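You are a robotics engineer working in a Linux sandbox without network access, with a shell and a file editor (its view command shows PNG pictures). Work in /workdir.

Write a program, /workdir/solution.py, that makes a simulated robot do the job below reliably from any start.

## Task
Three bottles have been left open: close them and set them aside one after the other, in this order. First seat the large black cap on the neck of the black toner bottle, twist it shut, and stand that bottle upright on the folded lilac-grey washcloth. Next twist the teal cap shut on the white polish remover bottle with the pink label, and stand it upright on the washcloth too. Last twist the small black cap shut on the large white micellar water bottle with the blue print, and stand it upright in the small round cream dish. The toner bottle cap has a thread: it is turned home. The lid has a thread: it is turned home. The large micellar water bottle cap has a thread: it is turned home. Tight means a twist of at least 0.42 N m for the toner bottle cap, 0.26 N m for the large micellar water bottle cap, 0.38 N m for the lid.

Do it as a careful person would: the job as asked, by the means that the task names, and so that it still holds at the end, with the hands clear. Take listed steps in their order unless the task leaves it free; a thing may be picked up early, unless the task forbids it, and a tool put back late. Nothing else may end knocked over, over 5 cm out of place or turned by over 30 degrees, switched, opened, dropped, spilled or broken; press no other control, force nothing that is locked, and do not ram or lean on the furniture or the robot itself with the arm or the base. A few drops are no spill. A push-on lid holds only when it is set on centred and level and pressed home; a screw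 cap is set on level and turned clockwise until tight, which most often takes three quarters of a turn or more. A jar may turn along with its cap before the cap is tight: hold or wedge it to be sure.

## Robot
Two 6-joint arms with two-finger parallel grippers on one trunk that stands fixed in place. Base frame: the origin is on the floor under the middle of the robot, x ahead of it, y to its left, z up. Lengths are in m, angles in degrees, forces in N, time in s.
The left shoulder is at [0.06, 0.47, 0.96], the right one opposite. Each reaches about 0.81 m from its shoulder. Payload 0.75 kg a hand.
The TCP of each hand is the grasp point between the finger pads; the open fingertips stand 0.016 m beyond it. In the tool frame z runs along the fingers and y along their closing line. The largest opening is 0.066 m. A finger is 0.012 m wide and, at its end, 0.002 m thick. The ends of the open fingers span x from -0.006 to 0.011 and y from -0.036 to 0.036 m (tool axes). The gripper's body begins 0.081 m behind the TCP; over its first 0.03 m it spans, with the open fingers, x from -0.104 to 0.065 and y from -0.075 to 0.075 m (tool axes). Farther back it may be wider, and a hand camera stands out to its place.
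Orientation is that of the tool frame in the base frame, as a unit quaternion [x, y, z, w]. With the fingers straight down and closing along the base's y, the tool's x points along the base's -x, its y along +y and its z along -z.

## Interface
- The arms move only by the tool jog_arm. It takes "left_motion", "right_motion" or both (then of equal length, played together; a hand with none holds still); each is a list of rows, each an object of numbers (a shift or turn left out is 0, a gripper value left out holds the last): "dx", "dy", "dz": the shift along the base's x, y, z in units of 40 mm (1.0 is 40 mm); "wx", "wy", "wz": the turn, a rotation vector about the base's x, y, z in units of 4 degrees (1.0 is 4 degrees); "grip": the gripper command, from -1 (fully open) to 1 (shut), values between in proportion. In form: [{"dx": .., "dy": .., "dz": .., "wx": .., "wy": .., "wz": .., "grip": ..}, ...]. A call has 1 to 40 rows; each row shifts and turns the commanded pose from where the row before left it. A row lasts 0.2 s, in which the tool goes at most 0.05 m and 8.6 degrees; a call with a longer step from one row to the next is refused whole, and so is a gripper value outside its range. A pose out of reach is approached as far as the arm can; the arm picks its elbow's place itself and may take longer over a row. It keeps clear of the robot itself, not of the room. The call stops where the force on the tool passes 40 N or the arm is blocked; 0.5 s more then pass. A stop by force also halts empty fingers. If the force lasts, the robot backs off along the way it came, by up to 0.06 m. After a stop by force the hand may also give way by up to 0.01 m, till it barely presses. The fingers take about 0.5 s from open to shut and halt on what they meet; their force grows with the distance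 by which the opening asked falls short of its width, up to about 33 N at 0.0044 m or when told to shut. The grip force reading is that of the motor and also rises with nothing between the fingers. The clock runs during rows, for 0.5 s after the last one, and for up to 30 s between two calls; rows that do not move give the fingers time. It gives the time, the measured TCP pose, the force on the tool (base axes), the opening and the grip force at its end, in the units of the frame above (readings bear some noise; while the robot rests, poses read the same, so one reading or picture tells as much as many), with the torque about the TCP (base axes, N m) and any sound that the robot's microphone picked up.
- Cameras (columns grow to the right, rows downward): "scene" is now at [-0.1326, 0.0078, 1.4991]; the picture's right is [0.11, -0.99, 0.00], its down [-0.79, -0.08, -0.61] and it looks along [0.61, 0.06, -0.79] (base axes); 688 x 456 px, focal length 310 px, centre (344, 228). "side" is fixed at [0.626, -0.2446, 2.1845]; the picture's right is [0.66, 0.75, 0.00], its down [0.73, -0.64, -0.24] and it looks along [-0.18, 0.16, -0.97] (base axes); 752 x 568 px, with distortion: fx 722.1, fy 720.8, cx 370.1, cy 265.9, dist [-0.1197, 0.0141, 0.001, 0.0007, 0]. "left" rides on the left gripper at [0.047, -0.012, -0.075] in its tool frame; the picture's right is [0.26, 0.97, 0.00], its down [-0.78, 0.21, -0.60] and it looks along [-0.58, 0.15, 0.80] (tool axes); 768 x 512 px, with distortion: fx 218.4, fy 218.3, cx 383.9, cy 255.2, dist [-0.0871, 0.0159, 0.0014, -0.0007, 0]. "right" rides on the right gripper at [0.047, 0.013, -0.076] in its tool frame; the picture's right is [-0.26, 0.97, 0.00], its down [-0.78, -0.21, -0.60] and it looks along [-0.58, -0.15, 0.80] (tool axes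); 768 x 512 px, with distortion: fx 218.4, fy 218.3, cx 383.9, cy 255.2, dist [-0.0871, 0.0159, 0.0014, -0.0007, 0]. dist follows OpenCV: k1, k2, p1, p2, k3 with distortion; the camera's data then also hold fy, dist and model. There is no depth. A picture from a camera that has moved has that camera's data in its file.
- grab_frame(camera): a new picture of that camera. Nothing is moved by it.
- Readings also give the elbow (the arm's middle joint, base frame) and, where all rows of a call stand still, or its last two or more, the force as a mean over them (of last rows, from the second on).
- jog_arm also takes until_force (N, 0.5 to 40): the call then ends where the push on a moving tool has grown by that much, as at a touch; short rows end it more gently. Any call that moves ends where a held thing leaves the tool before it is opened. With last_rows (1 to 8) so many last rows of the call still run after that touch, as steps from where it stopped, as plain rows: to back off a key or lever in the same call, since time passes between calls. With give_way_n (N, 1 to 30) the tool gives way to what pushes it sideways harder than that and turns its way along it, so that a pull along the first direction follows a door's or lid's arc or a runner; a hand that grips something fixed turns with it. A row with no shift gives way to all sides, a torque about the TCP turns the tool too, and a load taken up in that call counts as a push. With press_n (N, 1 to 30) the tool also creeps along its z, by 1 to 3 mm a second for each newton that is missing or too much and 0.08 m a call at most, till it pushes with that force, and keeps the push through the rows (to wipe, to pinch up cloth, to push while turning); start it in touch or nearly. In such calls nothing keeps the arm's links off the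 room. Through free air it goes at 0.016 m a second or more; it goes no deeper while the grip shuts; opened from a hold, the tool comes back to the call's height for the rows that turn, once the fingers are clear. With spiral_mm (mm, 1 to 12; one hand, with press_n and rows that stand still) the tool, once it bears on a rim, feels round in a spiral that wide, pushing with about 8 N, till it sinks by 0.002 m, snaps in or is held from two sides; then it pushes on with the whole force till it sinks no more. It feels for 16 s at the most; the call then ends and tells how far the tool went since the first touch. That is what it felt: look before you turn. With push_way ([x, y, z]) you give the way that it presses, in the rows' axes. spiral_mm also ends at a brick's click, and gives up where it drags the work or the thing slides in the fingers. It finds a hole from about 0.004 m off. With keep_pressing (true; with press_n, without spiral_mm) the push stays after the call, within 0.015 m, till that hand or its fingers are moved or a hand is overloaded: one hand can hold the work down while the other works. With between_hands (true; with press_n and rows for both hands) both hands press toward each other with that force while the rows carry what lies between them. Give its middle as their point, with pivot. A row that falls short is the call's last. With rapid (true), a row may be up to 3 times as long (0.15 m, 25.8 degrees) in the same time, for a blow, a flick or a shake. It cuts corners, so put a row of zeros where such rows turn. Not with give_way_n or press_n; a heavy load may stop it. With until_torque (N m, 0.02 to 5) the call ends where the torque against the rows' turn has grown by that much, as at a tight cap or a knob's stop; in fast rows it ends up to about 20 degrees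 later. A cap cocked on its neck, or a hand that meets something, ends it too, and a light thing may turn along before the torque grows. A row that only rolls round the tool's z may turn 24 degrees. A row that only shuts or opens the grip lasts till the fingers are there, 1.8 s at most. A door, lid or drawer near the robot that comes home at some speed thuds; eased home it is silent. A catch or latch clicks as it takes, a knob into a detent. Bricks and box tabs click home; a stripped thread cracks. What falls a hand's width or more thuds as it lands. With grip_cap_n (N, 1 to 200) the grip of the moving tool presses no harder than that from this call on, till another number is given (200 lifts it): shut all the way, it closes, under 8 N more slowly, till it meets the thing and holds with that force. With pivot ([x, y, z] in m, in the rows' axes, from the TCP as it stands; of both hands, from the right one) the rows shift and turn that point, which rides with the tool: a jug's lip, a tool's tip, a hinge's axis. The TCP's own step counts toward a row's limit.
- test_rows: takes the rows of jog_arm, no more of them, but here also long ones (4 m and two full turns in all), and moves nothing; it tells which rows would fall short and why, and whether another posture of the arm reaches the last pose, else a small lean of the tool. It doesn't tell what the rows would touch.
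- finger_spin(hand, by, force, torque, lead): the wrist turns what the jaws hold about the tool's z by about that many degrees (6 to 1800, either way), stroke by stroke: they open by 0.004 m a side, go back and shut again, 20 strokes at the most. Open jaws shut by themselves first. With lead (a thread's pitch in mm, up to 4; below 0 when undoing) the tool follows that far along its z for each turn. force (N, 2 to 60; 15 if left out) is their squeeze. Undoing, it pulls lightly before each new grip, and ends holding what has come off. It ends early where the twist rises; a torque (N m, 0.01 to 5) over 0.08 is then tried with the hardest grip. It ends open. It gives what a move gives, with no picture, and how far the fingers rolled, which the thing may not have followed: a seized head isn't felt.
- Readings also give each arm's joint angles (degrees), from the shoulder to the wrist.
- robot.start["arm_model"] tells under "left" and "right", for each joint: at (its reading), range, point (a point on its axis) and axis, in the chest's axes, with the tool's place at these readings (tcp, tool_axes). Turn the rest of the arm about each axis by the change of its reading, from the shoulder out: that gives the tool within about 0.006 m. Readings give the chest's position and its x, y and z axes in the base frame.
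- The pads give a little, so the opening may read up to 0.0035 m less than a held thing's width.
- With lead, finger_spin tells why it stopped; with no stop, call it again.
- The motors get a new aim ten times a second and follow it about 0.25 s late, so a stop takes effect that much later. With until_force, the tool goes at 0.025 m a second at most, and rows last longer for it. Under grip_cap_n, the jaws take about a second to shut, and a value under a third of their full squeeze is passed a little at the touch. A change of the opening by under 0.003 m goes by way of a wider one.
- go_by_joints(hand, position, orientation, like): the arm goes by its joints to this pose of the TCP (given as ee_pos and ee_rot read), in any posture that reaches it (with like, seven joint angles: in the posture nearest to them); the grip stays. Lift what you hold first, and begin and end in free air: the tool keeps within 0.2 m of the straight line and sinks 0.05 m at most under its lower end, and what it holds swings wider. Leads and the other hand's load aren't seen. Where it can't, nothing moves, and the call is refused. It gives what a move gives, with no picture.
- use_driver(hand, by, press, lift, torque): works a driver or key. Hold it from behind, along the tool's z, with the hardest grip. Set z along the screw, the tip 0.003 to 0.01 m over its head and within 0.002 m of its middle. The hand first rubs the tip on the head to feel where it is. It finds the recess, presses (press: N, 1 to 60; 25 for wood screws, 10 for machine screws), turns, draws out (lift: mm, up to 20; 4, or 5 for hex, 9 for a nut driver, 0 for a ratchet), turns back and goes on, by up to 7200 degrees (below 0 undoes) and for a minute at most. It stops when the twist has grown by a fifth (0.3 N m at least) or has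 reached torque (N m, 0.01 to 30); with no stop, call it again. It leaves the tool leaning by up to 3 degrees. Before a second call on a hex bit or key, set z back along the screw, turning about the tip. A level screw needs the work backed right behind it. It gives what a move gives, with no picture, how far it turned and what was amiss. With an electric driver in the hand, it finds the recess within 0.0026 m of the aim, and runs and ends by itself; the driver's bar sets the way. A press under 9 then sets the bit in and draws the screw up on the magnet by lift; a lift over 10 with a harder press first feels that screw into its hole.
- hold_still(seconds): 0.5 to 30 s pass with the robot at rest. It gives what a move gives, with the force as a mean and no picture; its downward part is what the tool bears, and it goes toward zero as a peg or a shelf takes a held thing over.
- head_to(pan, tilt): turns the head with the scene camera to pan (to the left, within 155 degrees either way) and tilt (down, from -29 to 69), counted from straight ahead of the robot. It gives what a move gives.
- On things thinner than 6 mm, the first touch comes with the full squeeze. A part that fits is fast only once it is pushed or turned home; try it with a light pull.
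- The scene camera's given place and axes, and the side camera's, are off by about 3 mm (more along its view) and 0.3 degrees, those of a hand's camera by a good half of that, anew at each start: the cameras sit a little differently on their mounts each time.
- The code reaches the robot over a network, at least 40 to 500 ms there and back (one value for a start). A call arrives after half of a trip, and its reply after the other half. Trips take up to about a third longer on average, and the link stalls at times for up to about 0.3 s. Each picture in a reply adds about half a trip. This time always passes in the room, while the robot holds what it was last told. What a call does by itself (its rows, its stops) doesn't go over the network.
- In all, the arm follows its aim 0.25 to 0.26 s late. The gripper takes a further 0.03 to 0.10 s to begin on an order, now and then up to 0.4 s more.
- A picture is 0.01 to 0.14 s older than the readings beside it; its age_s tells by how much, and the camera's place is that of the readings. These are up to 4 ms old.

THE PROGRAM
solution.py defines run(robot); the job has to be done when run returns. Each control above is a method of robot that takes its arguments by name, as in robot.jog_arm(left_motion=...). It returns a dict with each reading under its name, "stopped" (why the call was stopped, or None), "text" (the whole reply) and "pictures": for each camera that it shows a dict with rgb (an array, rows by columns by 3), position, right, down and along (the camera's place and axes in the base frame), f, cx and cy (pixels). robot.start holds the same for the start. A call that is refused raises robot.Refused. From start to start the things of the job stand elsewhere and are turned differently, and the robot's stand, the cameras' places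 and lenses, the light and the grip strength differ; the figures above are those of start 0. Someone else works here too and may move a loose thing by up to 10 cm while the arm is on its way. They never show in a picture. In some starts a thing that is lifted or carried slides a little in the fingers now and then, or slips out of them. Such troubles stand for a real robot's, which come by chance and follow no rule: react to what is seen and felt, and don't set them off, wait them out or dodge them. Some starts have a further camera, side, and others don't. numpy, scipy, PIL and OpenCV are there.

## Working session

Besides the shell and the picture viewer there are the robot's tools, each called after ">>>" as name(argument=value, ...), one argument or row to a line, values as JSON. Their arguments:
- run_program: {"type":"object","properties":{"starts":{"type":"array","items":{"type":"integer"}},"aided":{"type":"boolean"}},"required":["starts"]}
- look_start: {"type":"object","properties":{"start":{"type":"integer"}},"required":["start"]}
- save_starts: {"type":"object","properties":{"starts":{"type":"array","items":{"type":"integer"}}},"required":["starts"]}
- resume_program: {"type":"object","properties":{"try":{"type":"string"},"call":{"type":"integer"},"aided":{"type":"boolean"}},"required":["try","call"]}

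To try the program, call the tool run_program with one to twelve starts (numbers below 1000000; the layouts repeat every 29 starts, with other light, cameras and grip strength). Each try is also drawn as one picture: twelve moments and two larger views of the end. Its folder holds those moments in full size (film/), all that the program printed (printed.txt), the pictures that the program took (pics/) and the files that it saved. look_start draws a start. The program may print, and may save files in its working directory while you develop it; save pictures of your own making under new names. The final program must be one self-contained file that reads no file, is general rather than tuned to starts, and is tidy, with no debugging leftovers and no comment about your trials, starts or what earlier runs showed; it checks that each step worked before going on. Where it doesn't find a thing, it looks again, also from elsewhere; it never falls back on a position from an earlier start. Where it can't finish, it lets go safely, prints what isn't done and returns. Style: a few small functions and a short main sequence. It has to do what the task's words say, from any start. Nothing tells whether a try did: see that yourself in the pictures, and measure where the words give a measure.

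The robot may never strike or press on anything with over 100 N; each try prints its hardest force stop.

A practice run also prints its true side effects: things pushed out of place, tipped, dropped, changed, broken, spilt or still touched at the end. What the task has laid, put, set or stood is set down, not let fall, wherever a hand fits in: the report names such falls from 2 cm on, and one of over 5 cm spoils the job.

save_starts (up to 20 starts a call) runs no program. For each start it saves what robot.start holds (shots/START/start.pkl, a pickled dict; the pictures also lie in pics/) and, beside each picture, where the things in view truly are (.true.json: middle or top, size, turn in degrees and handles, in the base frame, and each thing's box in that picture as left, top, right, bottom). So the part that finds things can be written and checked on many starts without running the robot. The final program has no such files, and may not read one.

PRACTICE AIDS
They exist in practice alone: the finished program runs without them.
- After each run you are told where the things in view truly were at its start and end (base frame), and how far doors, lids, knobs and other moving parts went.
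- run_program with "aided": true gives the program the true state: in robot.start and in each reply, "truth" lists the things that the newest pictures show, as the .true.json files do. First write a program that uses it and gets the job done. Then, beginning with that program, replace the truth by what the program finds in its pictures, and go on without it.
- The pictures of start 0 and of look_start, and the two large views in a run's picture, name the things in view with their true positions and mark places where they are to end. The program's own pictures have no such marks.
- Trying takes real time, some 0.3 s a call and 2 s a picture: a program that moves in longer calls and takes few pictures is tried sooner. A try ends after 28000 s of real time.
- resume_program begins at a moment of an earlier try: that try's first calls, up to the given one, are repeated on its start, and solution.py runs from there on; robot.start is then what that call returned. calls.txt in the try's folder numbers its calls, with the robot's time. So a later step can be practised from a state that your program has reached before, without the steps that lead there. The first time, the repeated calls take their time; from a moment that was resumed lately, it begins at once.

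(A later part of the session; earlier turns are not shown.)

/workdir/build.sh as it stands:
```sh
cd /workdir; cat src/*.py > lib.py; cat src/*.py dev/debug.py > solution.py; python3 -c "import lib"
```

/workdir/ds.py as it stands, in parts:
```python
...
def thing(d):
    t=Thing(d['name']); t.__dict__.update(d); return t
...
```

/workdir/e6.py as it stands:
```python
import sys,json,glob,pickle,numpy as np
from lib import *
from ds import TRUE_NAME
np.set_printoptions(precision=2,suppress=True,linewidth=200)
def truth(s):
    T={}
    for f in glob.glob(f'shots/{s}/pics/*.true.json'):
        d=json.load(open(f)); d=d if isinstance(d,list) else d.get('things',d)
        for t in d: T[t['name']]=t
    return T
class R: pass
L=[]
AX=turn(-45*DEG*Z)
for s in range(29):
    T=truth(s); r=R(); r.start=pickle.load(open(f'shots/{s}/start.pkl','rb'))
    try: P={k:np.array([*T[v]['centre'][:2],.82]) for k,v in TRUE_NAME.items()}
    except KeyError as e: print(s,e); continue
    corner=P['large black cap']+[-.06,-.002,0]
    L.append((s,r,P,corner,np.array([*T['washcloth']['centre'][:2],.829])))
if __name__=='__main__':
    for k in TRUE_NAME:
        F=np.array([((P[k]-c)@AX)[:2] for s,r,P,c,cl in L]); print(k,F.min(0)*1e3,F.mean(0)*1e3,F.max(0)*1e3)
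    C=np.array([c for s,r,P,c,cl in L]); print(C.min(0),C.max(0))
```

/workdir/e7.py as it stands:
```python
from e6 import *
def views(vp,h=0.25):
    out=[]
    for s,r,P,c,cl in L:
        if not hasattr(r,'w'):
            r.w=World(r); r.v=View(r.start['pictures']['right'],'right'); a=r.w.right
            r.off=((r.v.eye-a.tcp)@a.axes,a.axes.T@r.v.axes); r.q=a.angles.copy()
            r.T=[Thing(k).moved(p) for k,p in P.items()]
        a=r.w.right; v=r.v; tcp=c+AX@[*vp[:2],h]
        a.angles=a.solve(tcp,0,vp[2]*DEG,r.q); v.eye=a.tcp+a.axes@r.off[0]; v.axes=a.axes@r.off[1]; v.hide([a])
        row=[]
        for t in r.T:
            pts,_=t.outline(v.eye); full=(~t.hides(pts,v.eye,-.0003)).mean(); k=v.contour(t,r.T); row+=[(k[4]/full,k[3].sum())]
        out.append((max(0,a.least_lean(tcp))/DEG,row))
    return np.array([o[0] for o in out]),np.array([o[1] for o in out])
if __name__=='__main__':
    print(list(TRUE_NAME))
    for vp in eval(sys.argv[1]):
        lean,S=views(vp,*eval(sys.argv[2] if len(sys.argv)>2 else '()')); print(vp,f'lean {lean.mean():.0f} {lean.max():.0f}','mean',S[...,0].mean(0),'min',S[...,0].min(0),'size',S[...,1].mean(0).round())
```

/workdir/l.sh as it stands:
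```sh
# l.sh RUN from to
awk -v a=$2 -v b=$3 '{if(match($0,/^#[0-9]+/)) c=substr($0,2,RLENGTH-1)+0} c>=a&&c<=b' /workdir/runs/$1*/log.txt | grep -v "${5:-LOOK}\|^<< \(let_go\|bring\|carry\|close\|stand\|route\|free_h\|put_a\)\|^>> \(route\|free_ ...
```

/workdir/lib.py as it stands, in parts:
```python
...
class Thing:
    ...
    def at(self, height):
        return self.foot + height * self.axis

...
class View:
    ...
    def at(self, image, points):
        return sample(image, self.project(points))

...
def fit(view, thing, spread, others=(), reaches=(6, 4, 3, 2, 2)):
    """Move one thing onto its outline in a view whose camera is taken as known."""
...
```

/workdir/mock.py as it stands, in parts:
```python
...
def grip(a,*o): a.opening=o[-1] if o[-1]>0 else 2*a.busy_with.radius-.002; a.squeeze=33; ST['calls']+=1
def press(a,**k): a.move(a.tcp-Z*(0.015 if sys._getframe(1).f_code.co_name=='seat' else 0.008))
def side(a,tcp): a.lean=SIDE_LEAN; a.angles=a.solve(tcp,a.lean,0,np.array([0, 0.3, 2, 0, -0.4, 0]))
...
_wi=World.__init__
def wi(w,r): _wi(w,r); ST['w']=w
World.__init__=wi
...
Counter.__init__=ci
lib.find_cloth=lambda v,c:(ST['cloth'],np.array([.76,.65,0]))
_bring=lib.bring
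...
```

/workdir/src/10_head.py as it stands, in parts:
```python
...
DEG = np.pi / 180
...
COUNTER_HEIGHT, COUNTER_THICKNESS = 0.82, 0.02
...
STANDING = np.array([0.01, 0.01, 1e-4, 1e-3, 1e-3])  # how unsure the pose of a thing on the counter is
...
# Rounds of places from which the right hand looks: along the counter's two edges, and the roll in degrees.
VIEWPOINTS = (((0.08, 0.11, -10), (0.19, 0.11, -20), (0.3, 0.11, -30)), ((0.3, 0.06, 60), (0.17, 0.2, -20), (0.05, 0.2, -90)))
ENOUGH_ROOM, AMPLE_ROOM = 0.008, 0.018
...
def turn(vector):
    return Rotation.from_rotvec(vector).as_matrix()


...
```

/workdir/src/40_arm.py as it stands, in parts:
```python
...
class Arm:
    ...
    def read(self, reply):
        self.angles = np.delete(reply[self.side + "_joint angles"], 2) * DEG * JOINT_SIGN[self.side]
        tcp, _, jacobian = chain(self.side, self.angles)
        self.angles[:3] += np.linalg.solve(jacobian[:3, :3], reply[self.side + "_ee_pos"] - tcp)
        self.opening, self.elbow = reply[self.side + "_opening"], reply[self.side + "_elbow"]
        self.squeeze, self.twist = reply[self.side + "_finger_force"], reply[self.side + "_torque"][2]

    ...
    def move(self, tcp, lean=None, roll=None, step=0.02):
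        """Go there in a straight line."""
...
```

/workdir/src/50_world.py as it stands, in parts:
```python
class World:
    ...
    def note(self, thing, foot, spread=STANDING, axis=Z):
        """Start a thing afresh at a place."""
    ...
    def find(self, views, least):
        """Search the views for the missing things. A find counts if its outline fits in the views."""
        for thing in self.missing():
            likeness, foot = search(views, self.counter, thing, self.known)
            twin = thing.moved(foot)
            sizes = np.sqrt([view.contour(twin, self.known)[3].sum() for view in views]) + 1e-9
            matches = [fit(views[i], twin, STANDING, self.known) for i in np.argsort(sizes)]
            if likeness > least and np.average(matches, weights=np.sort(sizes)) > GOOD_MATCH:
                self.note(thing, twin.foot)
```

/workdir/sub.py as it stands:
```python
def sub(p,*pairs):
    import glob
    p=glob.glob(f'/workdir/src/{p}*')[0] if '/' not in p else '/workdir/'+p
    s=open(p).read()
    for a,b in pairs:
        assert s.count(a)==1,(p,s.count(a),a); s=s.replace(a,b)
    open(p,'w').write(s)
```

```bash
cd /workdir && python3 e7.py "[(.08,.06,0),(.19,.06,-20),(.27,.06,10),(.19,.09,40),(.08,.11,-10),(.05,.13,-60),(.05,.13,20)]" && python3 - <<'EOF'
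from sub import sub
sub('10',("VIEWPOINTS = (((0.08, 0.11, -10), (0.19, 0.11, -20), (0.3, 0.11, -30)), ((0.3, 0.06, 60), (0.17, 0.2, -20), (0.05, 0.2, -90)))",
"VIEWPOINTS = (((0.08, 0.06, 0), (0.19, 0.06, -20), (0.27, 0.06, 10)), ((0.33, 0.05, -40), (0.19, 0.09, 40), (0.05, 0.13, -40)))"))
sub('50',("fit(views[i], twin, STANDING, self.known) for i in np.argsort(sizes)]","fit(views[i], twin, [0.006, 0.006, 0.001, DEG, DEG], self.known) for i in np.argsort(sizes)]"),
("self.note(thing, twin.foot)","self.note(thing, [*twin.at(thing.height / 2)[:2], COUNTER_HEIGHT])"))
s=open('mock.py').read()
s=s.replace("def press(a,**k): a.move(a.tcp-Z*(0.015 if sys._getframe(1).f_code.co_name=='seat' else 0.008))","def press(a,shift=None,**k): a.move(a.tcp-Z*(0.0055 if sys._getframe(1).f_code.co_name=='feel_for_neck' else 0.006))")
s=s.replace("lib.find_cloth=lambda v,c:(ST['cloth'],np.array([.76,.65,0]))","def cl(c,v,k): c.middle=ST['cloth']; c.axes=turn(45*DEG*Z)\nCloth.__init__=cl")
s=s.replace("def wi(w,r): _wi(w,r); ST['w']=w","def wi(w,r): _wi(w,r); ST['w']=w; w.left.located=w.right.located=True")
open('mock.py','w').write(s)
EOF
sh build.sh; (timeout 550 python3 mock.py 0 14 > m1.txt 2>&1 & timeout 550 python3 mock.py 15 28 > m2.txt 2>&1; wait); cat m1.txt m2.txt
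```

```text
['toner bottle', 'polish remover bottle', 'micellar water bottle', 'dish', 'large black cap', 'teal cap', 'small black cap']
(0.08, 0.06, 0) lean 2 15 mean [1.   0.82 0.98 1.   1.   1.   0.99] min [1.   0.53 0.54 1.   1.   1.   0.69] size [182.  98. 197. 185. 113.  63.  59.]
(0.19, 0.06, -20) lean 2 14 mean [1.   0.99 1.   0.59 0.82 0.74 0.82] min [0.96 0.69 1.   0.17 0.13 0.   0.48] size [179. 116. 198. 107.  96.  43.  48.]
(0.27, 0.06, 10) lean 5 19 mean [0.47 0.95 0.98 0.97 0.   0.61 0.92] min [0.   0.6  0.75 0.64 0.   0.   0.06] size [ 93. 122. 180. 265.   0.  48.  74.]
(0.19, 0.09, 40) lean 8 21 mean [0.81 1.   0.56 0.99 0.03 0.49 1.  ] min [0.   0.96 0.16 0.85 0.   0.   0.99] size [129. 123.  86. 276.   4.  43.  79.]
(0.08, 0.11, -10) lean 11 27 mean [0.57 0.99 0.46 1.   0.69 1.   1.  ] min [0.   0.81 0.   1.   0.   1.   1.  ] size [105. 147. 112. 216.  88.  77.  74.]
(0.05, 0.13, -60) lean 17 34 mean [0.1  0.09 0.   1.   0.91 1.   0.87] min [0.   0.   0.   1.   0.46 1.   0.  ] size [ 14.  12.   0. 259. 116.  80.  70.]
(0.05, 0.13, 20) lean 17 34 mean [0.77 1.   0.74 1.   0.44 0.91 1.  ] min [0.   0.93 0.   1.   0.   0.2  1.  ] size [171. 146. 168. 231.  52.  74.  78.]
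0 10s (0.001, 'right', 'mic', 'press') l^60 pol>130(L0) r^40 l^60 mic>217(L0) r^40 l^60
1 13s (0.001, 'right', 'mic', 'press') ton>54(L0) r^40 l^40 pol>184(L12) r^40 l^40 mic>288(L0) r^40 l^60
2 13s (0.001, 'right', 'mic', 'press') l^40 pol>75(L0) r^40 l^40 mic>180(L0) r^40 l^60
3 10s (0.001, 'right', 'mic', 'press') ton>18(L0) r^40 l^40!5 pol>93(L12) r^40 l^40!3 mic>189(L0) r^40 l^60
4 14s (0.001, 'right', 'mic', 'press') ton>20(L0) r^40 l^40 pol>87(L0) r^40 l^40 mic>171(L0) r^40 l^60
5 10s (0.001, 'right', 'mic', 'press') l^60 pol>87(L12) r^40 l^60 mic>132(L0) r^40 l^60
6 9s (0.001, 'right', 'mic', 'press') l^60 pol>130(L0) r^40 l^60 mic>218(L0) r^40 l^60
7 15s (0.001, 'right', 'mic', 'press') l^60 pol>135(L0) r^40 l^60 mic>182(L0) r^40 l^60
8 13s (0.001, 'right', 'mic', 'press') l^40 pol>115(L12) r^40 l^60 mic>147(L0) r^40 l^60
9 13s (0.001, 'right', 'mic', 'press') l^60 pol>117(L0) r^40 l^60 mic>186(L0) r^40 l^60
10 17s (0.001, 'right', 'mic', 'press') l^40!5 pol>123(L0) r^40 l^40!13 mic>223(L0) r^40 l^60
11 16s (0.001, 'right', 'mic', 'press') ton>10(L0) r^40 l^40 pol>145(L0) r^40 l^40 mic>234(L0) r^40 l^60
12 12s (0.001, 'right', 'mic', 'press') ton>21(L0) r^40 l^60 pol>92(L12) r^40 l^40 mic>246(L0) r^40 l^60
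13 8s (0.001, 'right', 'mic', 'press') l^60 pol>82(L12) r^40 l^60 mic>182(L24) r^40 l^60
14 15s (0.001, 'right', 'mic', 'press') ton>22(L0) r^40 l^60 pol>97(L0) r^40 l^60 mic>238(L0) r^40 l^60
15 7s (0.001, 'right', 'mic', 'press') l^60 pol>75(L12) r^40 l^60 mic>152(L0) r^40 l^60
16 7s (0.001, 'right', 'mic', 'press') l^60 pol>87(L12) r^40 l^60 mic>136(L12) r^40 l^60
17 7s (0.001, 'right', 'mic', 'press') l^60 pol>97(L12) r^40 l^60 mic>91(L0) r^40 l^60
18 9s (0.001, 'right', 'mic', 'press') l^60 pol>87(L12) r^40 l^40 mic>157(L0) r^40 l^60
19 5s (0.001, 'right', 'mic', 'press') ton>30(L0) r^40 l^60 pol>78(L24) r^40 l^60 mic>163(L24) r^40 l^60
20 5s (0.001, 'right', 'mic', 'press') l^60 l^60 mic>86(L0) r^40 l^60
21 8s (0.001, 'right', 'mic', 'press') l^40 pol>118(L12) r^40 l^40 mic>198(L0) r^40 l^60
22 12s (0.001, 'right', 'mic', 'press') l^60 pol>35(L0) r^40 l^40!13 mic>113(L0) r^40 l^60
23 8s (0.001, 'right', 'mic', 'press') l^60 pol>63(L0) r^40 l^60 mic>170(L0) r^40 l^60
24 11s (0.001, 'right', 'mic', 'press') ton>38(L0) r^40 l^40!4 pol>150(L0) r^40 l^60 mic>302(L0) r^40 l^60
25 7s (0.001, 'right', 'mic', 'press') l^60 tea>3(L12) r^40 pol>73(L24) r^40 l^40!3 sma>4(L12) r^40 mic>157(L0) r^40 l^60
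26 15s (0.001, 'right', 'mic', 'press') ton>25(L0) r^40 l^40 pol>113(L12) r^40 l^40 mic>155(L0) r^40 l^60
27 8s (0.001, 'right', 'mic', 'press') ton>19(L0) r^40 l^60 pol>37(L12) r^40 l^40!13 mic>118(L0) r^40 l^60
28 12s (0.001, 'right', 'mic', 'press') l^60 pol>55(L0) r^40 l^60 mic>176(L0) r^40 l^60
```

>>> run_program(
  starts=[14,20,22,19,13,25,26,27,28,18],
  aided=true,
)

```text
start 14: the program ran to its end; ended at 684 s after 336 calls; force stops 0; side effects: none; picture: runs/028_start14/film.png
truly, at the start (base frame, m): toner bottle middle [0.351, -0.221, 0.898], turned 144.0 degrees; washcloth middle [0.589, 0.106, 0.825], its own corners [[0.654, 0.251, 0.823], [0.438, 0.071, 0.823], [0.441, 0.065, 0.829], [0.656, 0.245, 0.829]], 53% lying open; polish remover bottle middle [0.439, -0.206, 0.886], turned 106.0 degrees; large micellar water bottle middle [0.474, -0.327, 0.887], turned -75.0 degrees; trinket dish middle [0.45, -0.045, 0.837], turned -45.0 degrees; toner bottle cap middle [0.304, -0.148, 0.84], turned -135.0 degrees; large micellar water bottle cap middle [0.396, -0.141, 0.829], turned -135.0 degrees; lid middle [0.346, -0.106, 0.829], turned -135.0 degrees
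truly, at the end (base frame, m): toner bottle middle [0.63, 0.139, 0.906], turned 164.0 degrees; washcloth middle [0.589, 0.106, 0.825], its own corners [[0.654, 0.251, 0.823], [0.438, 0.071, 0.823], [0.441, 0.065, 0.829], [0.656, 0.245, 0.829]], 53% lying open; polish remover bottle middle [0.572, 0.077, 0.895], turned 144.0 degrees; large micellar water bottle middle [0.451, -0.045, 0.892], turned -33.0 degrees; trinket dish middle [0.45, -0.045, 0.837], turned -45.0 degrees; toner bottle cap middle [0.63, 0.139, 0.99], turned 76.0 degrees; large micellar water bottle cap middle [0.451, -0.045, 0.954], turned -170.0 degrees; lid middle [0.572, 0.078, 0.956], turned 139.0 degrees; fitness watch middle [0.693, 0.799, 0.829], turned -75.0 degrees
truly, parts that move: cold tap turns from 0 (shut) to 120 (open) degrees: 0 at the start, 0 to 0 on the way, 0 at the end; door knob turns from 0 (shut) to 50 (open) degrees: -0 at the start, -0 to -0 on the way, -0 at the end; hot tap turns from 0 (shut) to 120 (open) degrees: 0 at the start, 0 to 0 on the way, 0 at the end; floss box lid turns from 0 (shut) to 110 (open) degrees: -0 at the start, -0 to -0 on the way, -0 at the end; latch bolt slides from 0 (shut) to 13 (open) mm: -0 at the start, -0 to -0 on the way, -0 at the end

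start 20: the program ran to its end; ended at 452 s after 256 calls; force stops 0; side effects: none; picture: runs/028_start20/film.png
truly, at the start (base frame, m): toner bottle middle [0.314, -0.105, 0.898], turned -22.0 degrees; washcloth middle [0.554, 0.212, 0.825], its own corners [[0.618, 0.357, 0.823], [0.403, 0.177, 0.823], [0.405, 0.171, 0.829], [0.62, 0.351, 0.829]], 53% lying open; polish remover bottle middle [0.442, -0.115, 0.886], turned -27.0 degrees; large micellar water bottle middle [0.434, -0.221, 0.887], turned -169.0 degrees; trinket dish middle [0.428, 0.049, 0.837], turned 118.0 degrees; lid middle [0.311, 0.0, 0.829], turned -135.0 degrees; toner bottle cap middle [0.269, -0.042, 0.84], turned -135.0 degrees; large micellar water bottle cap middle [0.361, -0.035, 0.829], turned -135.0 degrees
truly, at the end (base frame, m): toner bottle middle [0.594, 0.243, 0.906], turned 11.0 degrees; washcloth middle [0.554, 0.212, 0.825], its own corners [[0.618, 0.357, 0.823], [0.403, 0.177, 0.823], [0.406, 0.171, 0.829], [0.62, 0.351, 0.829]], 53% lying open; polish remover bottle middle [0.526, 0.188, 0.895], turned 0.0 degrees; large micellar water bottle middle [0.424, 0.05, 0.892], turned -146.0 degrees; trinket dish middle [0.428, 0.049, 0.837], turned 118.0 degrees; toner bottle cap middle [0.594, 0.242, 0.99], turned 107.0 degrees; lid middle [0.525, 0.188, 0.956], turned 77.0 degrees; door knob middle [0.534, -0.555, 0.977], turned to -0.0 degrees (shut 0.0, open 50.0); large micellar water bottle cap middle [0.424, 0.05, 0.954], turned 108.0 degrees; room door middle [0.309, -0.781, 1.029], turned to 0.0 degrees (shut 0.0, open 92.0)
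truly, parts that move: door knob turns from 0 (shut) to 50 (open) degrees: -0 at the start, -0 to -0 on the way, -0 at the end; room door turns from 0 (shut) to 92 (open) degrees: 0 at the start, 0 to 0 on the way, 0 at the end; cold tap turns from 0 (shut) to 120 (open) degrees: 0 at the start, 0 to 0 on the way, 0 at the end; hot tap turns from 0 (shut) to 120 (open) degrees: 0 at the start, 0 to 0 on the way, 0 at the end; floss box lid turns from 0 (shut) to 110 (open) degrees: -0 at the start, -0 to -0 on the way, -0 at the end; latch bolt slides from 0 (shut) to 13 (open) mm: -0 at the start, -0 to -0 on the way, -0 at the end

start 22: the program ran to its end; ended at 482 s after 298 calls; force stops 0; side effects: none; picture: runs/028_start22/film.png
truly, at the start (base frame, m): toner bottle middle [0.332, -0.161, 0.898], turned -4.0 degrees; washcloth middle [0.554, 0.141, 0.825], its own corners [[0.618, 0.286, 0.823], [0.403, 0.107, 0.823], [0.405, 0.1, 0.829], [0.62, 0.28, 0.829]], 53% lying open; polish remover bottle middle [0.428, -0.142, 0.886], turned 64.0 degrees; large micellar water bottle middle [0.467, -0.264, 0.887], turned 128.0 degrees; trinket dish middle [0.393, -0.006, 0.837], turned 134.0 degrees; lid middle [0.311, -0.071, 0.829], turned -135.0 degrees; toner bottle cap middle [0.269, -0.113, 0.84], turned -135.0 degrees; large micellar water bottle cap middle [0.361, -0.106, 0.829], turned -135.0 degrees; latch bolt middle [0.574, -0.585, 0.977], slid to -0.0 (shut 0.0, open 0.013); door knob middle [0.534, -0.626, 0.977], turned to -0.0 degrees (shut 0.0, open 50.0)
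truly, at the end (base frame, m): toner bottle middle [0.589, 0.175, 0.906], turned 27.0 degrees; washcloth middle [0.554, 0.141, 0.825], its own corners [[0.618, 0.286, 0.823], [0.403, 0.107, 0.823], [0.406, 0.101, 0.829], [0.62, 0.28, 0.829]], 52% lying open; polish remover bottle middle [0.532, 0.115, 0.895], turned 88.0 degrees; large micellar water bottle middle [0.395, -0.006, 0.892], turned 155.0 degrees; trinket dish middle [0.393, -0.006, 0.837], turned 134.0 degrees; toner bottle cap middle [0.59, 0.175, 0.99], turned 91.0 degrees; lid middle [0.532, 0.115, 0.956], turned 5.0 degrees; large micellar water bottle cap middle [0.395, -0.006, 0.954], turned 114.0 degrees; door knob middle [0.534, -0.626, 0.977], turned to -0.0 degrees (shut 0.0, open 50.0); fitness watch middle [0.657, 0.835, 0.829], turned -75.0 degrees
truly, parts that move: latch bolt slides from 0 (shut) to 13 (open) mm: -0 at the start, -0 to -0 on the way, -0 at the end; door knob turns from 0 (shut) to 50 (open) degrees: -0 at the start, -0 to -0 on the way, -0 at the end; cold tap turns from 0 (shut) to 120 (open) degrees: 0 at the start, 0 to 0 on the way, 0 at the end; hot tap turns from 0 (shut) to 120 (open) degrees: 0 at the start, 0 to 0 on the way, 0 at the end; floss box lid turns from 0 (shut) to 110 (open) degrees: -0 at the start, -0 to -0 on the way, -0 at the end

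start 19: the program ran to its end; ended at 489 s after 323 calls; force stops 0; side effects: none; picture: runs/028_start19/film.png
truly, at the start (base frame, m): toner bottle middle [0.397, -0.086, 0.898], turned -90.0 degrees; washcloth middle [0.625, 0.212, 0.825], its own corners [[0.689, 0.357, 0.823], [0.474, 0.177, 0.823], [0.476, 0.171, 0.829], [0.691, 0.351, 0.829]], 53% lying open; polish remover bottle middle [0.508, -0.088, 0.886], turned 178.0 degrees; large micellar water bottle middle [0.57, -0.201, 0.887], turned -3.0 degrees; trinket dish middle [0.496, 0.048, 0.837], turned -123.0 degrees; toner bottle cap middle [0.339, -0.042, 0.84], turned -135.0 degrees; lid middle [0.382, 0.0, 0.829], turned -135.0 degrees; large micellar water bottle cap middle [0.431, -0.035, 0.829], turned -135.0 degrees
truly, at the end (base frame, m): toner bottle middle [0.656, 0.238, 0.906], turned -59.0 degrees; washcloth middle [0.625, 0.212, 0.825], its own corners [[0.689, 0.357, 0.823], [0.474, 0.178, 0.823], [0.477, 0.171, 0.829], [0.691, 0.351, 0.829]], 52% lying open; polish remover bottle middle [0.592, 0.181, 0.895], turned -152.0 degrees; large micellar water bottle middle [0.495, 0.048, 0.892], turned 25.0 degrees; trinket dish middle [0.496, 0.048, 0.837], turned -123.0 degrees; toner bottle cap middle [0.656, 0.238, 0.99], turned 107.0 degrees; lid middle [0.591, 0.181, 0.956], turned 85.0 degrees; door knob middle [0.605, -0.555, 0.977], turned to -0.0 degrees (shut 0.0, open 50.0); large micellar water bottle cap middle [0.495, 0.048, 0.954], turned 98.0 degrees
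truly, parts that move: door knob turns from 0 (shut) to 50 (open) degrees: -0 at the start, -0 to -0 on the way, -0 at the end; cold tap turns from 0 (shut) to 120 (open) degrees: 0 at the start, 0 to 0 on the way, 0 at the end; latch bolt slides from 0 (shut) to 13 (open) mm: -0 at the start, -0 to -0 on the way, -0 at the end; hot tap turns from 0 (shut) to 120 (open) degrees: 0 at the start, 0 to 0 on the way, 0 at the end; floss box lid turns from 0 (shut) to 110 (open) degrees: -0 at the start, -0 to -0 on the way, -0 at the end

start 13: the program ran to its end; ended at 773 s after 399 calls; force stops 0; side effects: none; picture: runs/028_start13/film.png
truly, at the start (base frame, m): toner bottle middle [0.43, -0.143, 0.898], turned -128.0 degrees; washcloth middle [0.66, 0.177, 0.825], its own corners [[0.724, 0.322, 0.823], [0.509, 0.142, 0.823], [0.511, 0.136, 0.829], [0.726, 0.316, 0.829]], 53% lying open; polish remover bottle middle [0.503, -0.12, 0.886], turned -112.0 degrees; large micellar water bottle middle [0.595, -0.268, 0.887], turned 89.0 degrees; trinket dish middle [0.53, -0.004, 0.837], turned -139.0 degrees; toner bottle cap middle [0.375, -0.078, 0.84], turned -135.0 degrees; lid middle [0.417, -0.035, 0.829], turned -135.0 degrees; large micellar water bottle cap middle [0.467, -0.071, 0.829], turned -135.0 degrees
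truly, at the end (base frame, m): toner bottle middle [0.696, 0.203, 0.906], turned -95.0 degrees; washcloth middle [0.66, 0.177, 0.825], its own corners [[0.724, 0.322, 0.823], [0.51, 0.142, 0.823], [0.512, 0.136, 0.829], [0.726, 0.316, 0.829]], 52% lying open; polish remover bottle middle [0.636, 0.151, 0.895], turned -89.0 degrees; large micellar water bottle middle [0.533, -0.006, 0.892], turned 117.0 degrees; trinket dish middle [0.53, -0.004, 0.837], turned -139.0 degrees; toner bottle cap middle [0.696, 0.203, 0.99], turned 94.0 degrees; lid middle [0.635, 0.151, 0.956], turned 26.0 degrees
truly, parts that move: door knob turns from 0 (shut) to 50 (open) degrees: -0 at the start, -0 to -0 on the way, -0 at the end; cold tap turns from 0 (shut) to 120 (open) degrees: 0 at the start, 0 to 0 on the way, 0 at the end; latch bolt slides from 0 (shut) to 13 (open) mm: -0 at the start, -0 to -0 on the way, -0 at the end; hot tap turns from 0 (shut) to 120 (open) degrees: 0 at the start, 0 to 0 on the way, 0 at the end; floss box lid turns from 0 (shut) to 110 (open) degrees: -0 at the start, -0 to -0 on the way, -0 at the end
Trouble: the right hand has no firm hold of the polish remover bottle
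Trouble: the teal cap did not screw home

start 25: the program ran to its end; ended at 637 s after 410 calls; force stops 0; side effects: none; picture: runs/028_start25/film.png
truly, at the start (base frame, m): toner bottle middle [0.397, -0.107, 0.898], turned 4.0 degrees; washcloth middle [0.589, 0.247, 0.825], its own corners [[0.654, 0.393, 0.823], [0.438, 0.213, 0.823], [0.441, 0.207, 0.829], [0.656, 0.386, 0.829]], 53% lying open; polish remover bottle middle [0.484, -0.074, 0.886], turned 78.0 degrees; large micellar water bottle middle [0.534, -0.238, 0.887], turned -87.0 degrees; trinket dish middle [0.436, 0.091, 0.837], turned -35.0 degrees; toner bottle cap middle [0.304, -0.007, 0.84], turned -135.0 degrees; lid middle [0.346, 0.035, 0.829], turned -135.0 degrees; large micellar water bottle cap middle [0.396, 0.0, 0.829], turned -135.0 degrees
truly, at the end (base frame, m): toner bottle middle [0.626, 0.28, 0.906], turned 41.0 degrees; washcloth middle [0.59, 0.247, 0.825], its own corners [[0.654, 0.392, 0.823], [0.439, 0.213, 0.823], [0.441, 0.207, 0.829], [0.656, 0.386, 0.829]], 52% lying open; polish remover bottle middle [0.567, 0.221, 0.895], turned 113.0 degrees; large micellar water bottle middle [0.436, 0.091, 0.892], turned -60.0 degrees; trinket dish middle [0.436, 0.091, 0.837], turned -35.0 degrees; toner bottle cap middle [0.626, 0.28, 0.99], turned 137.0 degrees; lid middle [0.568, 0.221, 0.956], turned 172.0 degrees; door knob middle [0.57, -0.52, 0.977], turned to -0.0 degrees (shut 0.0, open 50.0); large micellar water bottle cap middle [0.436, 0.091, 0.954], turned 101.0 degrees; room door middle [0.344, -0.746, 1.029], turned to 0.0 degrees (shut 0.0, open 92.0)
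truly, parts that move: door knob turns from 0 (shut) to 50 (open) degrees: -0 at the start, -0 to -0 on the way, -0 at the end; room door turns from 0 (shut) to 92 (open) degrees: 0 at the start, 0 to 0 on the way, 0 at the end; cold tap turns from 0 (shut) to 120 (open) degrees: 0 at the start, 0 to 0 on the way, 0 at the end; latch bolt slides from 0 (shut) to 13 (open) mm: -0 at the start, -0 to -0 on the way, -0 at the end; hot tap turns from 0 (shut) to 120 (open) degrees: 0 at the start, 0 to 0 on the way, 0 at the end; floss box lid turns from 0 (shut) to 110 (open) degrees: -0 at the start, -0 to -0 on the way, -0 at the end
Trouble: there is no room for the micellar water bottle
Trouble: there is no room for the micellar water bottle

start 26: the program ran to its end; ended at 473 s after 298 calls; force stops 0; side effects: none; picture: runs/028_start26/film.png
truly, at the start (base frame, m): toner bottle middle [0.342, -0.133, 0.898], turned -95.0 degrees; washcloth middle [0.589, 0.177, 0.825], its own corners [[0.654, 0.322, 0.823], [0.438, 0.142, 0.823], [0.441, 0.136, 0.829], [0.656, 0.316, 0.829]], 53% lying open; polish remover bottle middle [0.498, -0.143, 0.886], turned -122.0 degrees; large micellar water bottle middle [0.515, -0.252, 0.887], turned -174.0 degrees; trinket dish middle [0.419, 0.036, 0.837], turned -46.0 degrees; toner bottle cap middle [0.304, -0.078, 0.84], turned -135.0 degrees; lid middle [0.346, -0.035, 0.829], turned -135.0 degrees; large micellar water bottle cap middle [0.396, -0.071, 0.829], turned -135.0 degrees
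truly, at the end (base frame, m): toner bottle middle [0.628, 0.202, 0.906], turned -59.0 degrees; washcloth middle [0.59, 0.176, 0.825], its own corners [[0.654, 0.322, 0.823], [0.439, 0.142, 0.823], [0.442, 0.136, 0.829], [0.656, 0.316, 0.829]], 52% lying open; polish remover bottle middle [0.563, 0.147, 0.895], turned -89.0 degrees; large micellar water bottle middle [0.421, 0.034, 0.892], turned -145.0 degrees; trinket dish middle [0.419, 0.036, 0.837], turned -46.0 degrees; toner bottle cap middle [0.627, 0.202, 0.99], turned 112.0 degrees; lid middle [0.563, 0.148, 0.956], turned 172.0 degrees; door knob middle [0.57, -0.591, 0.977], turned to -0.0 degrees (shut 0.0, open 50.0); large micellar water bottle cap middle [0.421, 0.034, 0.954], turned 116.0 degrees
truly, parts that move: door knob turns from 0 (shut) to 50 (open) degrees: -0 at the start, -0 to -0 on the way, -0 at the end; cold tap turns from 0 (shut) to 120 (open) degrees: 0 at the start, 0 to 0 on the way, 0 at the end; hot tap turns from 0 (shut) to 120 (open) degrees: 0 at the start, 0 to 0 on the way, 0 at the end; floss box lid turns from 0 (shut) to 110 (open) degrees: -0 at the start, -0 to -0 on the way, -0 at the end

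start 27: the program ran to its end; ended at 491 s after 288 calls; force stops 0; side effects: none; picture: runs/028_start27/film.png
truly, at the start (base frame, m): toner bottle middle [0.368, -0.101, 0.898], turned 112.0 degrees; washcloth middle [0.625, 0.212, 0.825], its own corners [[0.689, 0.357, 0.823], [0.474, 0.177, 0.823], [0.476, 0.171, 0.829], [0.691, 0.351, 0.829]], 53% lying open; polish remover bottle middle [0.46, -0.088, 0.886], turned -159.0 degrees; large micellar water bottle middle [0.494, -0.219, 0.887], turned -20.0 degrees; trinket dish middle [0.462, 0.049, 0.837], turned -134.0 degrees; toner bottle cap middle [0.339, -0.042, 0.84], turned -135.0 degrees; lid middle [0.382, 0.0, 0.829], turned -135.0 degrees; large micellar water bottle cap middle [0.431, -0.035, 0.829], turned -135.0 degrees
truly, at the end (base frame, m): toner bottle middle [0.657, 0.238, 0.906], turned 153.0 degrees; washcloth middle [0.625, 0.212, 0.825], its own corners [[0.689, 0.357, 0.823], [0.474, 0.177, 0.823], [0.476, 0.171, 0.829], [0.691, 0.351, 0.829]], 53% lying open; polish remover bottle middle [0.599, 0.179, 0.895], turned -130.0 degrees; large micellar water bottle middle [0.466, 0.047, 0.892], turned 2.0 degrees; trinket dish middle [0.462, 0.049, 0.837], turned -134.0 degrees; toner bottle cap middle [0.657, 0.239, 0.99], turned 115.0 degrees; lid middle [0.599, 0.18, 0.956], turned 175.0 degrees; door knob middle [0.605, -0.555, 0.977], turned to -0.0 degrees (shut 0.0, open 50.0); large micellar water bottle cap middle [0.466, 0.047, 0.954], turned 99.0 degrees
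truly, parts that move: door knob turns from 0 (shut) to 50 (open) degrees: -0 at the start, -0 to -0 on the way, -0 at the end; cold tap turns from 0 (shut) to 120 (open) degrees: 0 at the start, 0 to 0 on the way, 0 at the end; latch bolt slides from 0 (shut) to 13 (open) mm: -0 at the start, -0 to -0 on the way, -0 at the end; hot tap turns from 0 (shut) to 120 (open) degrees: 0 at the start, 0 to 0 on the way, 0 at the end; floss box lid turns from 0 (shut) to 110 (open) degrees: -0 at the start, -0 to -0 on the way, -0 at the end

start 28: the program ran to its end; ended at 485 s after 299 calls; force stops 0; side effects: none; picture: runs/028_start28/film.png
truly, at the start (base frame, m): toner bottle middle [0.356, -0.197, 0.898], turned 53.0 degrees; washcloth middle [0.554, 0.141, 0.825], its own corners [[0.618, 0.287, 0.823], [0.403, 0.107, 0.823], [0.405, 0.101, 0.829], [0.62, 0.28, 0.829]], 53% lying open; polish remover bottle middle [0.43, -0.175, 0.886], turned -49.0 degrees; large micellar water bottle middle [0.48, -0.319, 0.887], turned -30.0 degrees; trinket dish middle [0.438, -0.03, 0.837], turned 36.0 degrees; toner bottle cap middle [0.269, -0.113, 0.84], turned -135.0 degrees; large micellar water bottle cap middle [0.361, -0.106, 0.829], turned -135.0 degrees; lid middle [0.311, -0.071, 0.829], turned -135.0 degrees
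truly, at the end (base frame, m): toner bottle middle [0.584, 0.17, 0.906], turned 87.0 degrees; washcloth middle [0.554, 0.141, 0.825], its own corners [[0.618, 0.286, 0.823], [0.403, 0.107, 0.823], [0.406, 0.101, 0.829], [0.62, 0.28, 0.829]], 52% lying open; polish remover bottle middle [0.518, 0.112, 0.895], turned -30.0 degrees; large micellar water bottle middle [0.437, -0.031, 0.892], turned 24.0 degrees; trinket dish middle [0.438, -0.03, 0.837], turned 36.0 degrees; toner bottle cap middle [0.584, 0.17, 0.99], turned 132.0 degrees; lid middle [0.518, 0.112, 0.956], turned 70.0 degrees; large micellar water bottle cap middle [0.437, -0.031, 0.954], turned -152.0 degrees; door knob middle [0.534, -0.626, 0.977], turned to -0.0 degrees (shut 0.0, open 50.0); fitness watch middle [0.657, 0.835, 0.829], turned -75.0 degrees
truly, parts that move: door knob turns from 0 (shut) to 50 (open) degrees: -0 at the start, -0 to -0 on the way, -0 at the end; cold tap turns from 0 (shut) to 120 (open) degrees: 0 at the start, 0 to 0 on the way, 0 at the end; hot tap turns from 0 (shut) to 120 (open) degrees: 0 at the start, 0 to 0 on the way, 0 at the end; floss box lid turns from 0 (shut) to 110 (open) degrees: -0 at the start, -0 to -0 on the way, -0 at the end

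start 18: the program ran to its end; ended at 487 s after 281 calls; force stops 0; side effects: none; picture: runs/028_start18/film.png
truly, at the start (base frame, m): toner bottle middle [0.385, -0.159, 0.898], turned -58.0 degrees; washcloth middle [0.589, 0.177, 0.825], its own corners [[0.654, 0.322, 0.823], [0.438, 0.142, 0.823], [0.441, 0.136, 0.829], [0.656, 0.316, 0.829]], 53% lying open; polish remover bottle middle [0.468, -0.124, 0.886], turned -178.0 degrees; large micellar water bottle middle [0.509, -0.263, 0.887], turned 98.0 degrees; trinket dish middle [0.422, 0.039, 0.837], turned -158.0 degrees; toner bottle cap middle [0.304, -0.078, 0.84], turned -135.0 degrees; lid middle [0.346, -0.035, 0.829], turned -135.0 degrees; large micellar water bottle cap middle [0.396, -0.071, 0.829], turned -135.0 degrees; door knob middle [0.57, -0.591, 0.977], turned to -0.0 degrees (shut 0.0, open 50.0)
truly, at the end (base frame, m): toner bottle middle [0.619, 0.201, 0.906], turned -22.0 degrees; washcloth middle [0.59, 0.177, 0.825], its own corners [[0.654, 0.322, 0.823], [0.439, 0.142, 0.823], [0.441, 0.136, 0.829], [0.656, 0.316, 0.829]], 52% lying open; polish remover bottle middle [0.558, 0.148, 0.895], turned -147.0 degrees; large micellar water bottle middle [0.419, 0.034, 0.892], turned 125.0 degrees; trinket dish middle [0.422, 0.039, 0.837], turned -158.0 degrees; toner bottle cap middle [0.619, 0.201, 0.99], turned 120.0 degrees; lid middle [0.557, 0.149, 0.956], turned 175.0 degrees; door knob middle [0.57, -0.591, 0.977], turned to -0.0 degrees (shut 0.0, open 50.0); large micellar water bottle cap middle [0.419, 0.034, 0.954], turned 97.0 degrees
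truly, parts that move: door knob turns from 0 (shut) to 50 (open) degrees: -0 at the start, -0 to -0 on the way, -0 at the end; cold tap turns from 0 (shut) to 120 (open) degrees: 0 at the start, 0 to 0 on the way, 0 at the end; hot tap turns from 0 (shut) to 120 (open) degrees: 0 at the start, 0 to 0 on the way, 0 at the end; floss box lid turns from 0 (shut) to 110 (open) degrees: -0 at the start, -0 to -0 on the way, -0 at the end
```

```bash
cd /workdir && python3 r.py 028
```

```text
028_start13 [+] 103>115 n5 T0.72 g33 | [+] 167>-167 n2 T0.02 g34 | [S+] 104>124 n7 T0.64 g32 | [S+] 101>110 n4 T0.49 g33 
     !! work_on #110 the right hand has no firm hold of the polish remover bottle
     !! work_on #190 the teal cap did not screw home
028_start14 [+] 101>113 n5 T0.65 g33 | [S+] 100>113 n5 T0.62 g34 | [S- S+] 106>123 n6 T0.53 g33 
028_start18 [+] 106>118 n5 T0.68 g33 | [+] 103>107 n3 T0.65 g32 | [S+] 104>112 n4 T0.53 g33 
028_start19 [+] 100>112 n5 T0.69 g33 | [+] 105>117 n5 T0.68 g33 | [+] 105>114 n4 T0.53 g33 
028_start20 [+] 102>126 n8 T0.80 g33 | [S+] 106>126 n7 T0.66 g32 | [+] 108>114 n3 T0.57 g33 
028_start22 [+] 101>117 n6 T0.72 g30 | [+] 106>118 n5 T0.64 g29 | [+] 109>113 n3 T0.52 g30 
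028_start25 [+] 103>115 n5 T0.65 g33 | [S+] 100>109 n4 T0.62 g33 | [S+] 101>109 n4 T0.49 g33 
     !! work_on #241 there is no room for the micellar water bottle
     !! work_on #276 there is no room for the micellar water bottle
028_start26 [+] 102>114 n5 T0.68 g33 | [S+] 99>115 n6 T0.64 g34 | [+] 107>116 n4 T0.50 g33 
028_start27 [+] 104>111 n4 T0.65 g32 | [S+] 103>107 n3 T0.65 g30 | [S+] 108>112 n3 T0.49 g32 
028_start28 [+] 105>113 n4 T0.68 g33 | [S+] 101>125 n8 T0.67 g31 | [S+] 103>116 n5 T0.55 g33 
```

```bash
cd /workdir && grep -nE "^(>>|<<|!!) (pick_place|work_place|bring|work_on)" runs/028_start25/log.txt | cut -c1-260; sh l.sh 028_start13 172 192 230
```

```text
34:>> work_on #14
35:>> pick_place #14 large black cap toner bottle
36:<< pick_place #14 [ 0.3038 -0.0066  0.82  ] | lar [ 0.3038 -0.0066  0.82  ] err[-0.2  0.4 -0. ] yaw -135 tilt 0 z[0.82, 0.86] | ton [ 0.3968 -0.1062  0.82  ] err[-0.2  0.8  0. ] yaw 4 tilt 0 z[0.82, 0.976]
37:>> bring #14 large black cap
38:<< bring #14  | lar [ 0.3038 -0.0066  0.82  ] err[-0.2  0.4 -0. ] yaw -135 tilt 0 z[0.82, 0.86]
39:>> work_place #14 toner bottle large black cap
40:<< work_place #14 [ 0.3968 -0.1062  0.82  ] | ton [ 0.3968 -0.1062  0.82  ] err[-0.2  0.8  0. ] yaw 4 tilt 0 z[0.82, 0.976] | lar [ 0.3038 -0.0066  0.82  ] err[-0.2  0.4 -0. ] yaw -135 tilt 0 z[0.82, 0.86]
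41:>> bring #14 toner bottle
42:<< bring #14  | ton [ 0.3968 -0.1062  0.82  ] err[-0.2  0.8  0. ] yaw 4 tilt 0 z[0.82, 0.976]
185:<< work_on #84 
204:>> work_on #93
205:>> pick_place #93 teal cap polish remover bottle
206:<< pick_place #93 [0.3415 0.0339 0.82  ] | tea [0.3465 0.0352 0.82  ] err[ 0.5  0.2 -0. ] yaw -135 tilt 0 z[0.82, 0.838] | pol [ 0.4847 -0.0745  0.82  ] err[ 0.7 -0.5  0.5] yaw 78 tilt 0 z[0.82, 0.953]
207:>> bring #93 teal cap
253:<< bring #114  | tea [0.3404 0.0337 0.82  ] err[-0.6  0.7  0. ] yaw -135 tilt 0 z[0.82, 0.838]
254:>> work_place #114 polish remover bottle teal cap
255:<< work_place #114 [ 0.4244 -0.1118  0.82  ] | pol [ 0.4846 -0.0738  0.82  ] err[0.6 0.2 0.5] yaw 78 tilt 0 z[0.82, 0.953] | tea [0.3404 0.0337 0.82  ] err[-0.6  0.7  0. ] yaw -135 tilt 0 z[0.82, 0.838]
256:>> bring #114 polish remover bottle
314:<< bring #141  | pol [ 0.4332 -0.1073  0.82  ] err[ 0.2 -0.3  0.5] yaw 80 tilt 0 z[0.82, 0.953]
453:<< work_on #209 
472:>> work_on #218
473:>> pick_place #218 small black cap micellar water bottle
474:<< pick_place #218 [0.3922 0.0002 0.82  ] | sma [0.3963 0.0011 0.82  ] err[ 0.3  1.1 -0. ] yaw -135 tilt 0 z[0.82, 0.838] | mic [ 0.5349 -0.2378  0.82  ] err[1.  0.1 0. ] yaw -87 tilt 0 z[0.82, 0.954]
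475:>> bring #218 small black cap
525:<< bring #241  | sma [0.3983 0.0073 0.82  ] err[0.3 1.3 0. ] yaw -137 tilt 0 z[0.82, 0.838]
526:>> work_place #241 micellar water bottle small black cap
527:!! work_place #241 there is no room for the micellar water bottle
528:!! work_on #241 there is no room for the micellar water bottle
547:>> work_on #250
548:>> pick_place #250 small black cap micellar water bottle
549:<< pick_place #250 [0.3922 0.0002 0.82  ] | sma [0.3983 0.0072 0.82  ] err[ 0.3  1.2 -0. ] yaw -137 tilt 0 z[0.82, 0.838] | mic [ 0.5352 -0.2372  0.82  ] err[1.2 0.8 0. ] yaw -87 tilt 0 z[0.82, 0.954]
550:>> bring #250 small black cap
606:<< bring #276  | sma [0.3985 0.0082 0.82  ] err[0.5 2.2 0. ] yaw -138 tilt 0 z[0.82, 0.838]
607:>> work_place #276 micellar water bottle small black cap
608:!! work_place #276 there is no room for the micellar water bottle
609:!! work_on #276 there is no room for the micellar water bottle
628:>> work_on #285
629:>> pick_place #285 small black cap micellar water bottle
630:<< pick_place #285 [0.3922 0.0002 0.82  ] | sma [0.3984 0.0081 0.82  ] err[ 0.4  2.1 -0. ] yaw -138 tilt 0 z[0.82, 0.838] | mic [ 0.5351 -0.2368  0.82  ] err[1.2 1.2 0. ] yaw -87 tilt 0 z[0.82, 0.954]
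631:>> bring #285 small black cap
685:<< bring #310  | sma [0.3932 0.001  0.82  ] err[1.2 2.  0. ] yaw -143 tilt 0 z[0.82, 0.838]
686:>> work_place #310 micellar water bottle small black cap
687:<< work_place #310 [ 0.4317 -0.1187  0.82  ] | mic [ 0.5352 -0.2366  0.82  ] err[1.2 1.4 0. ] yaw -87 tilt 0 z[0.82, 0.954] | sma [0.3932 0.001  0.82  ] err[1.2 2.  0. ] yaw -143 tilt 0 z[0.82, 0.838]
688:>> bring #310 micellar water bottle
746:<< bring #337  | mic [ 0.4359 -0.1155  0.82  ] err[0.9 1.5 0. ] yaw -70 tilt 0 z[0.82, 0.954]
874:<< work_on #399 

#174 321s L1 p [.4007 -.0817 .91] F [5.6 -7.7 -5.5] T-.05 o .0658 .0 q [.3 -37.0 -.6] miss [1.7 -1.2 .6]
#175 322s L1 p [.3988 -.0816 .9088] F [9.5 -14.5 -8.9] T.0 o .0658 .0 q [-.1 -37.1 -.4] miss [-.1 -1.1 -.6]
#177 326s L8 p [.431 -.1291 .8989] F [-11.6 17.5 4.9] T.07 o .0658 .1 q [.9 -28.0 -1.3] miss [-.8 2. -.7]
#178 327s L1 p [.4317 -.1323 .9] F [-12.1 18.3 5.2] T.05 o .0658 .1 q [-.6 -27.6 -.3] miss [.1 -1.2 .5]
#179 329s L4g p [.4325 -.1319 .898] F [-5.7 8.7 3.6] T-.03 o .0438 32.7 q [-.2 -27.8 -.3]
#180 330s L2 p [.4327 -.132 .8982] F [-9.1 13.5 1.0] T.01 o .0438 33.1 q [-.2 -27.7 -.2] miss [.2 -.1 .2]
<< take #180 | pol [.4431 -.1228 .82 ] err[-.9 -.8 -.5] yaw -114 tilt 0 z[.82 .953]
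>> seat #180 polish remover bottle teal cap
#181 332s R7 p [.4191 -.1327 1.0025] F [3.0 2.3 6.8] T-.02 o .0262 33.1 q [2.9 91.8 -148.2] miss [1.2 -.8 2. ]
#183 335s R4 p [.4421 -.1271 .9954] F [-19.9 -15.7 -7.4] T-.02 o .0262 32.7 q [2.7 95.5 -148.6] miss [-2.1 1. -1.4]
 HELD teal cap True .71 [-1. 1. 25.4] [-.01 .001 -1. ] foot [.4416 -.1232 .969 ] err[-2.4 .8 -6. ] yaw -99 tilt 1 z[.975 .993]
#185 337s R2 p [.4452 -.1267 .983] F [5.4 5.2 6.5] T.04 o .0262 32.9 q [2.6 92.7 -148.4] miss [.6 .1 -1.2]
>> feel_for_neck #185 polish remover bottle teal cap
#186 340s R12 PRESS p [.4452 -.1269 .9728] F [14.3 12.3 16.6] T.04 o .0262 32.7 q [2.6 89.8 -148.4]
#187 343s R12 PRESS p [.4448 -.1273 .9727] F [15.5 12.6 18.7] T.02 o .0262 33.2 q [2.6 89.0 -148.4]
#188 346s R12 PRESS p [.4439 -.128 .9729] F [.0 .5 8.9] T.01 o .0262 33.4 q [2.6 89.1 -148.3]
<< feel_for_neck #188 True | pol [.4434 -.1229 .8198] err[-.3 .1 -.7] yaw -114 tilt 0 z[.82 .953] | tea [.4439 -.1238 .9466] err[-1.3 .1 -6.4] yaw -100 tilt 0 z[.953 .971]
<< seat #188 | pol [.4434 -.1229 .8198] err[-.3 .1 -.7] yaw -114 tilt 0 z[.82 .953] | tea [.4439 -.1238 .9466] err[-1.3 .1 -6.4] yaw -100 tilt 0 z[.953 .971]
>> tighten #188 teal cap
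#189 357s R40 press_n=4 until_torque=.15 p [.4429 -.1278 .9587] F [-13.7 -12.5 .0] T.02 o .0262 32.9 q [2.6 86.8 167.4]
#190 366s R40 p [.4425 -.1267 .961] F [-11.0 -8.7 3.7] T-.08 o .0262 34.0 q [2.6 87.2 -167.1]
!! tighten #190 the teal cap did not screw home
!! work_on #190 the teal cap did not screw home
>> free_hands #190
#191 369s R10 p [.4417 -.1271 1.0254] F [20.8 16.9 8.0] T.06 o .0262 33.1 q [2.9 90.6 -167.3] miss [-.7 -.4 -15.2]
>> put_away #191 polish remover bottle
>> let_go #191 polish remover bottle
#192 370s L2 p [.4323 -.1333 .8983] F [-8.4 14.0 .5] T-.08 o .0438 33.2 q [-.1 -27.7 -.2] miss [.2 -. .1]
```

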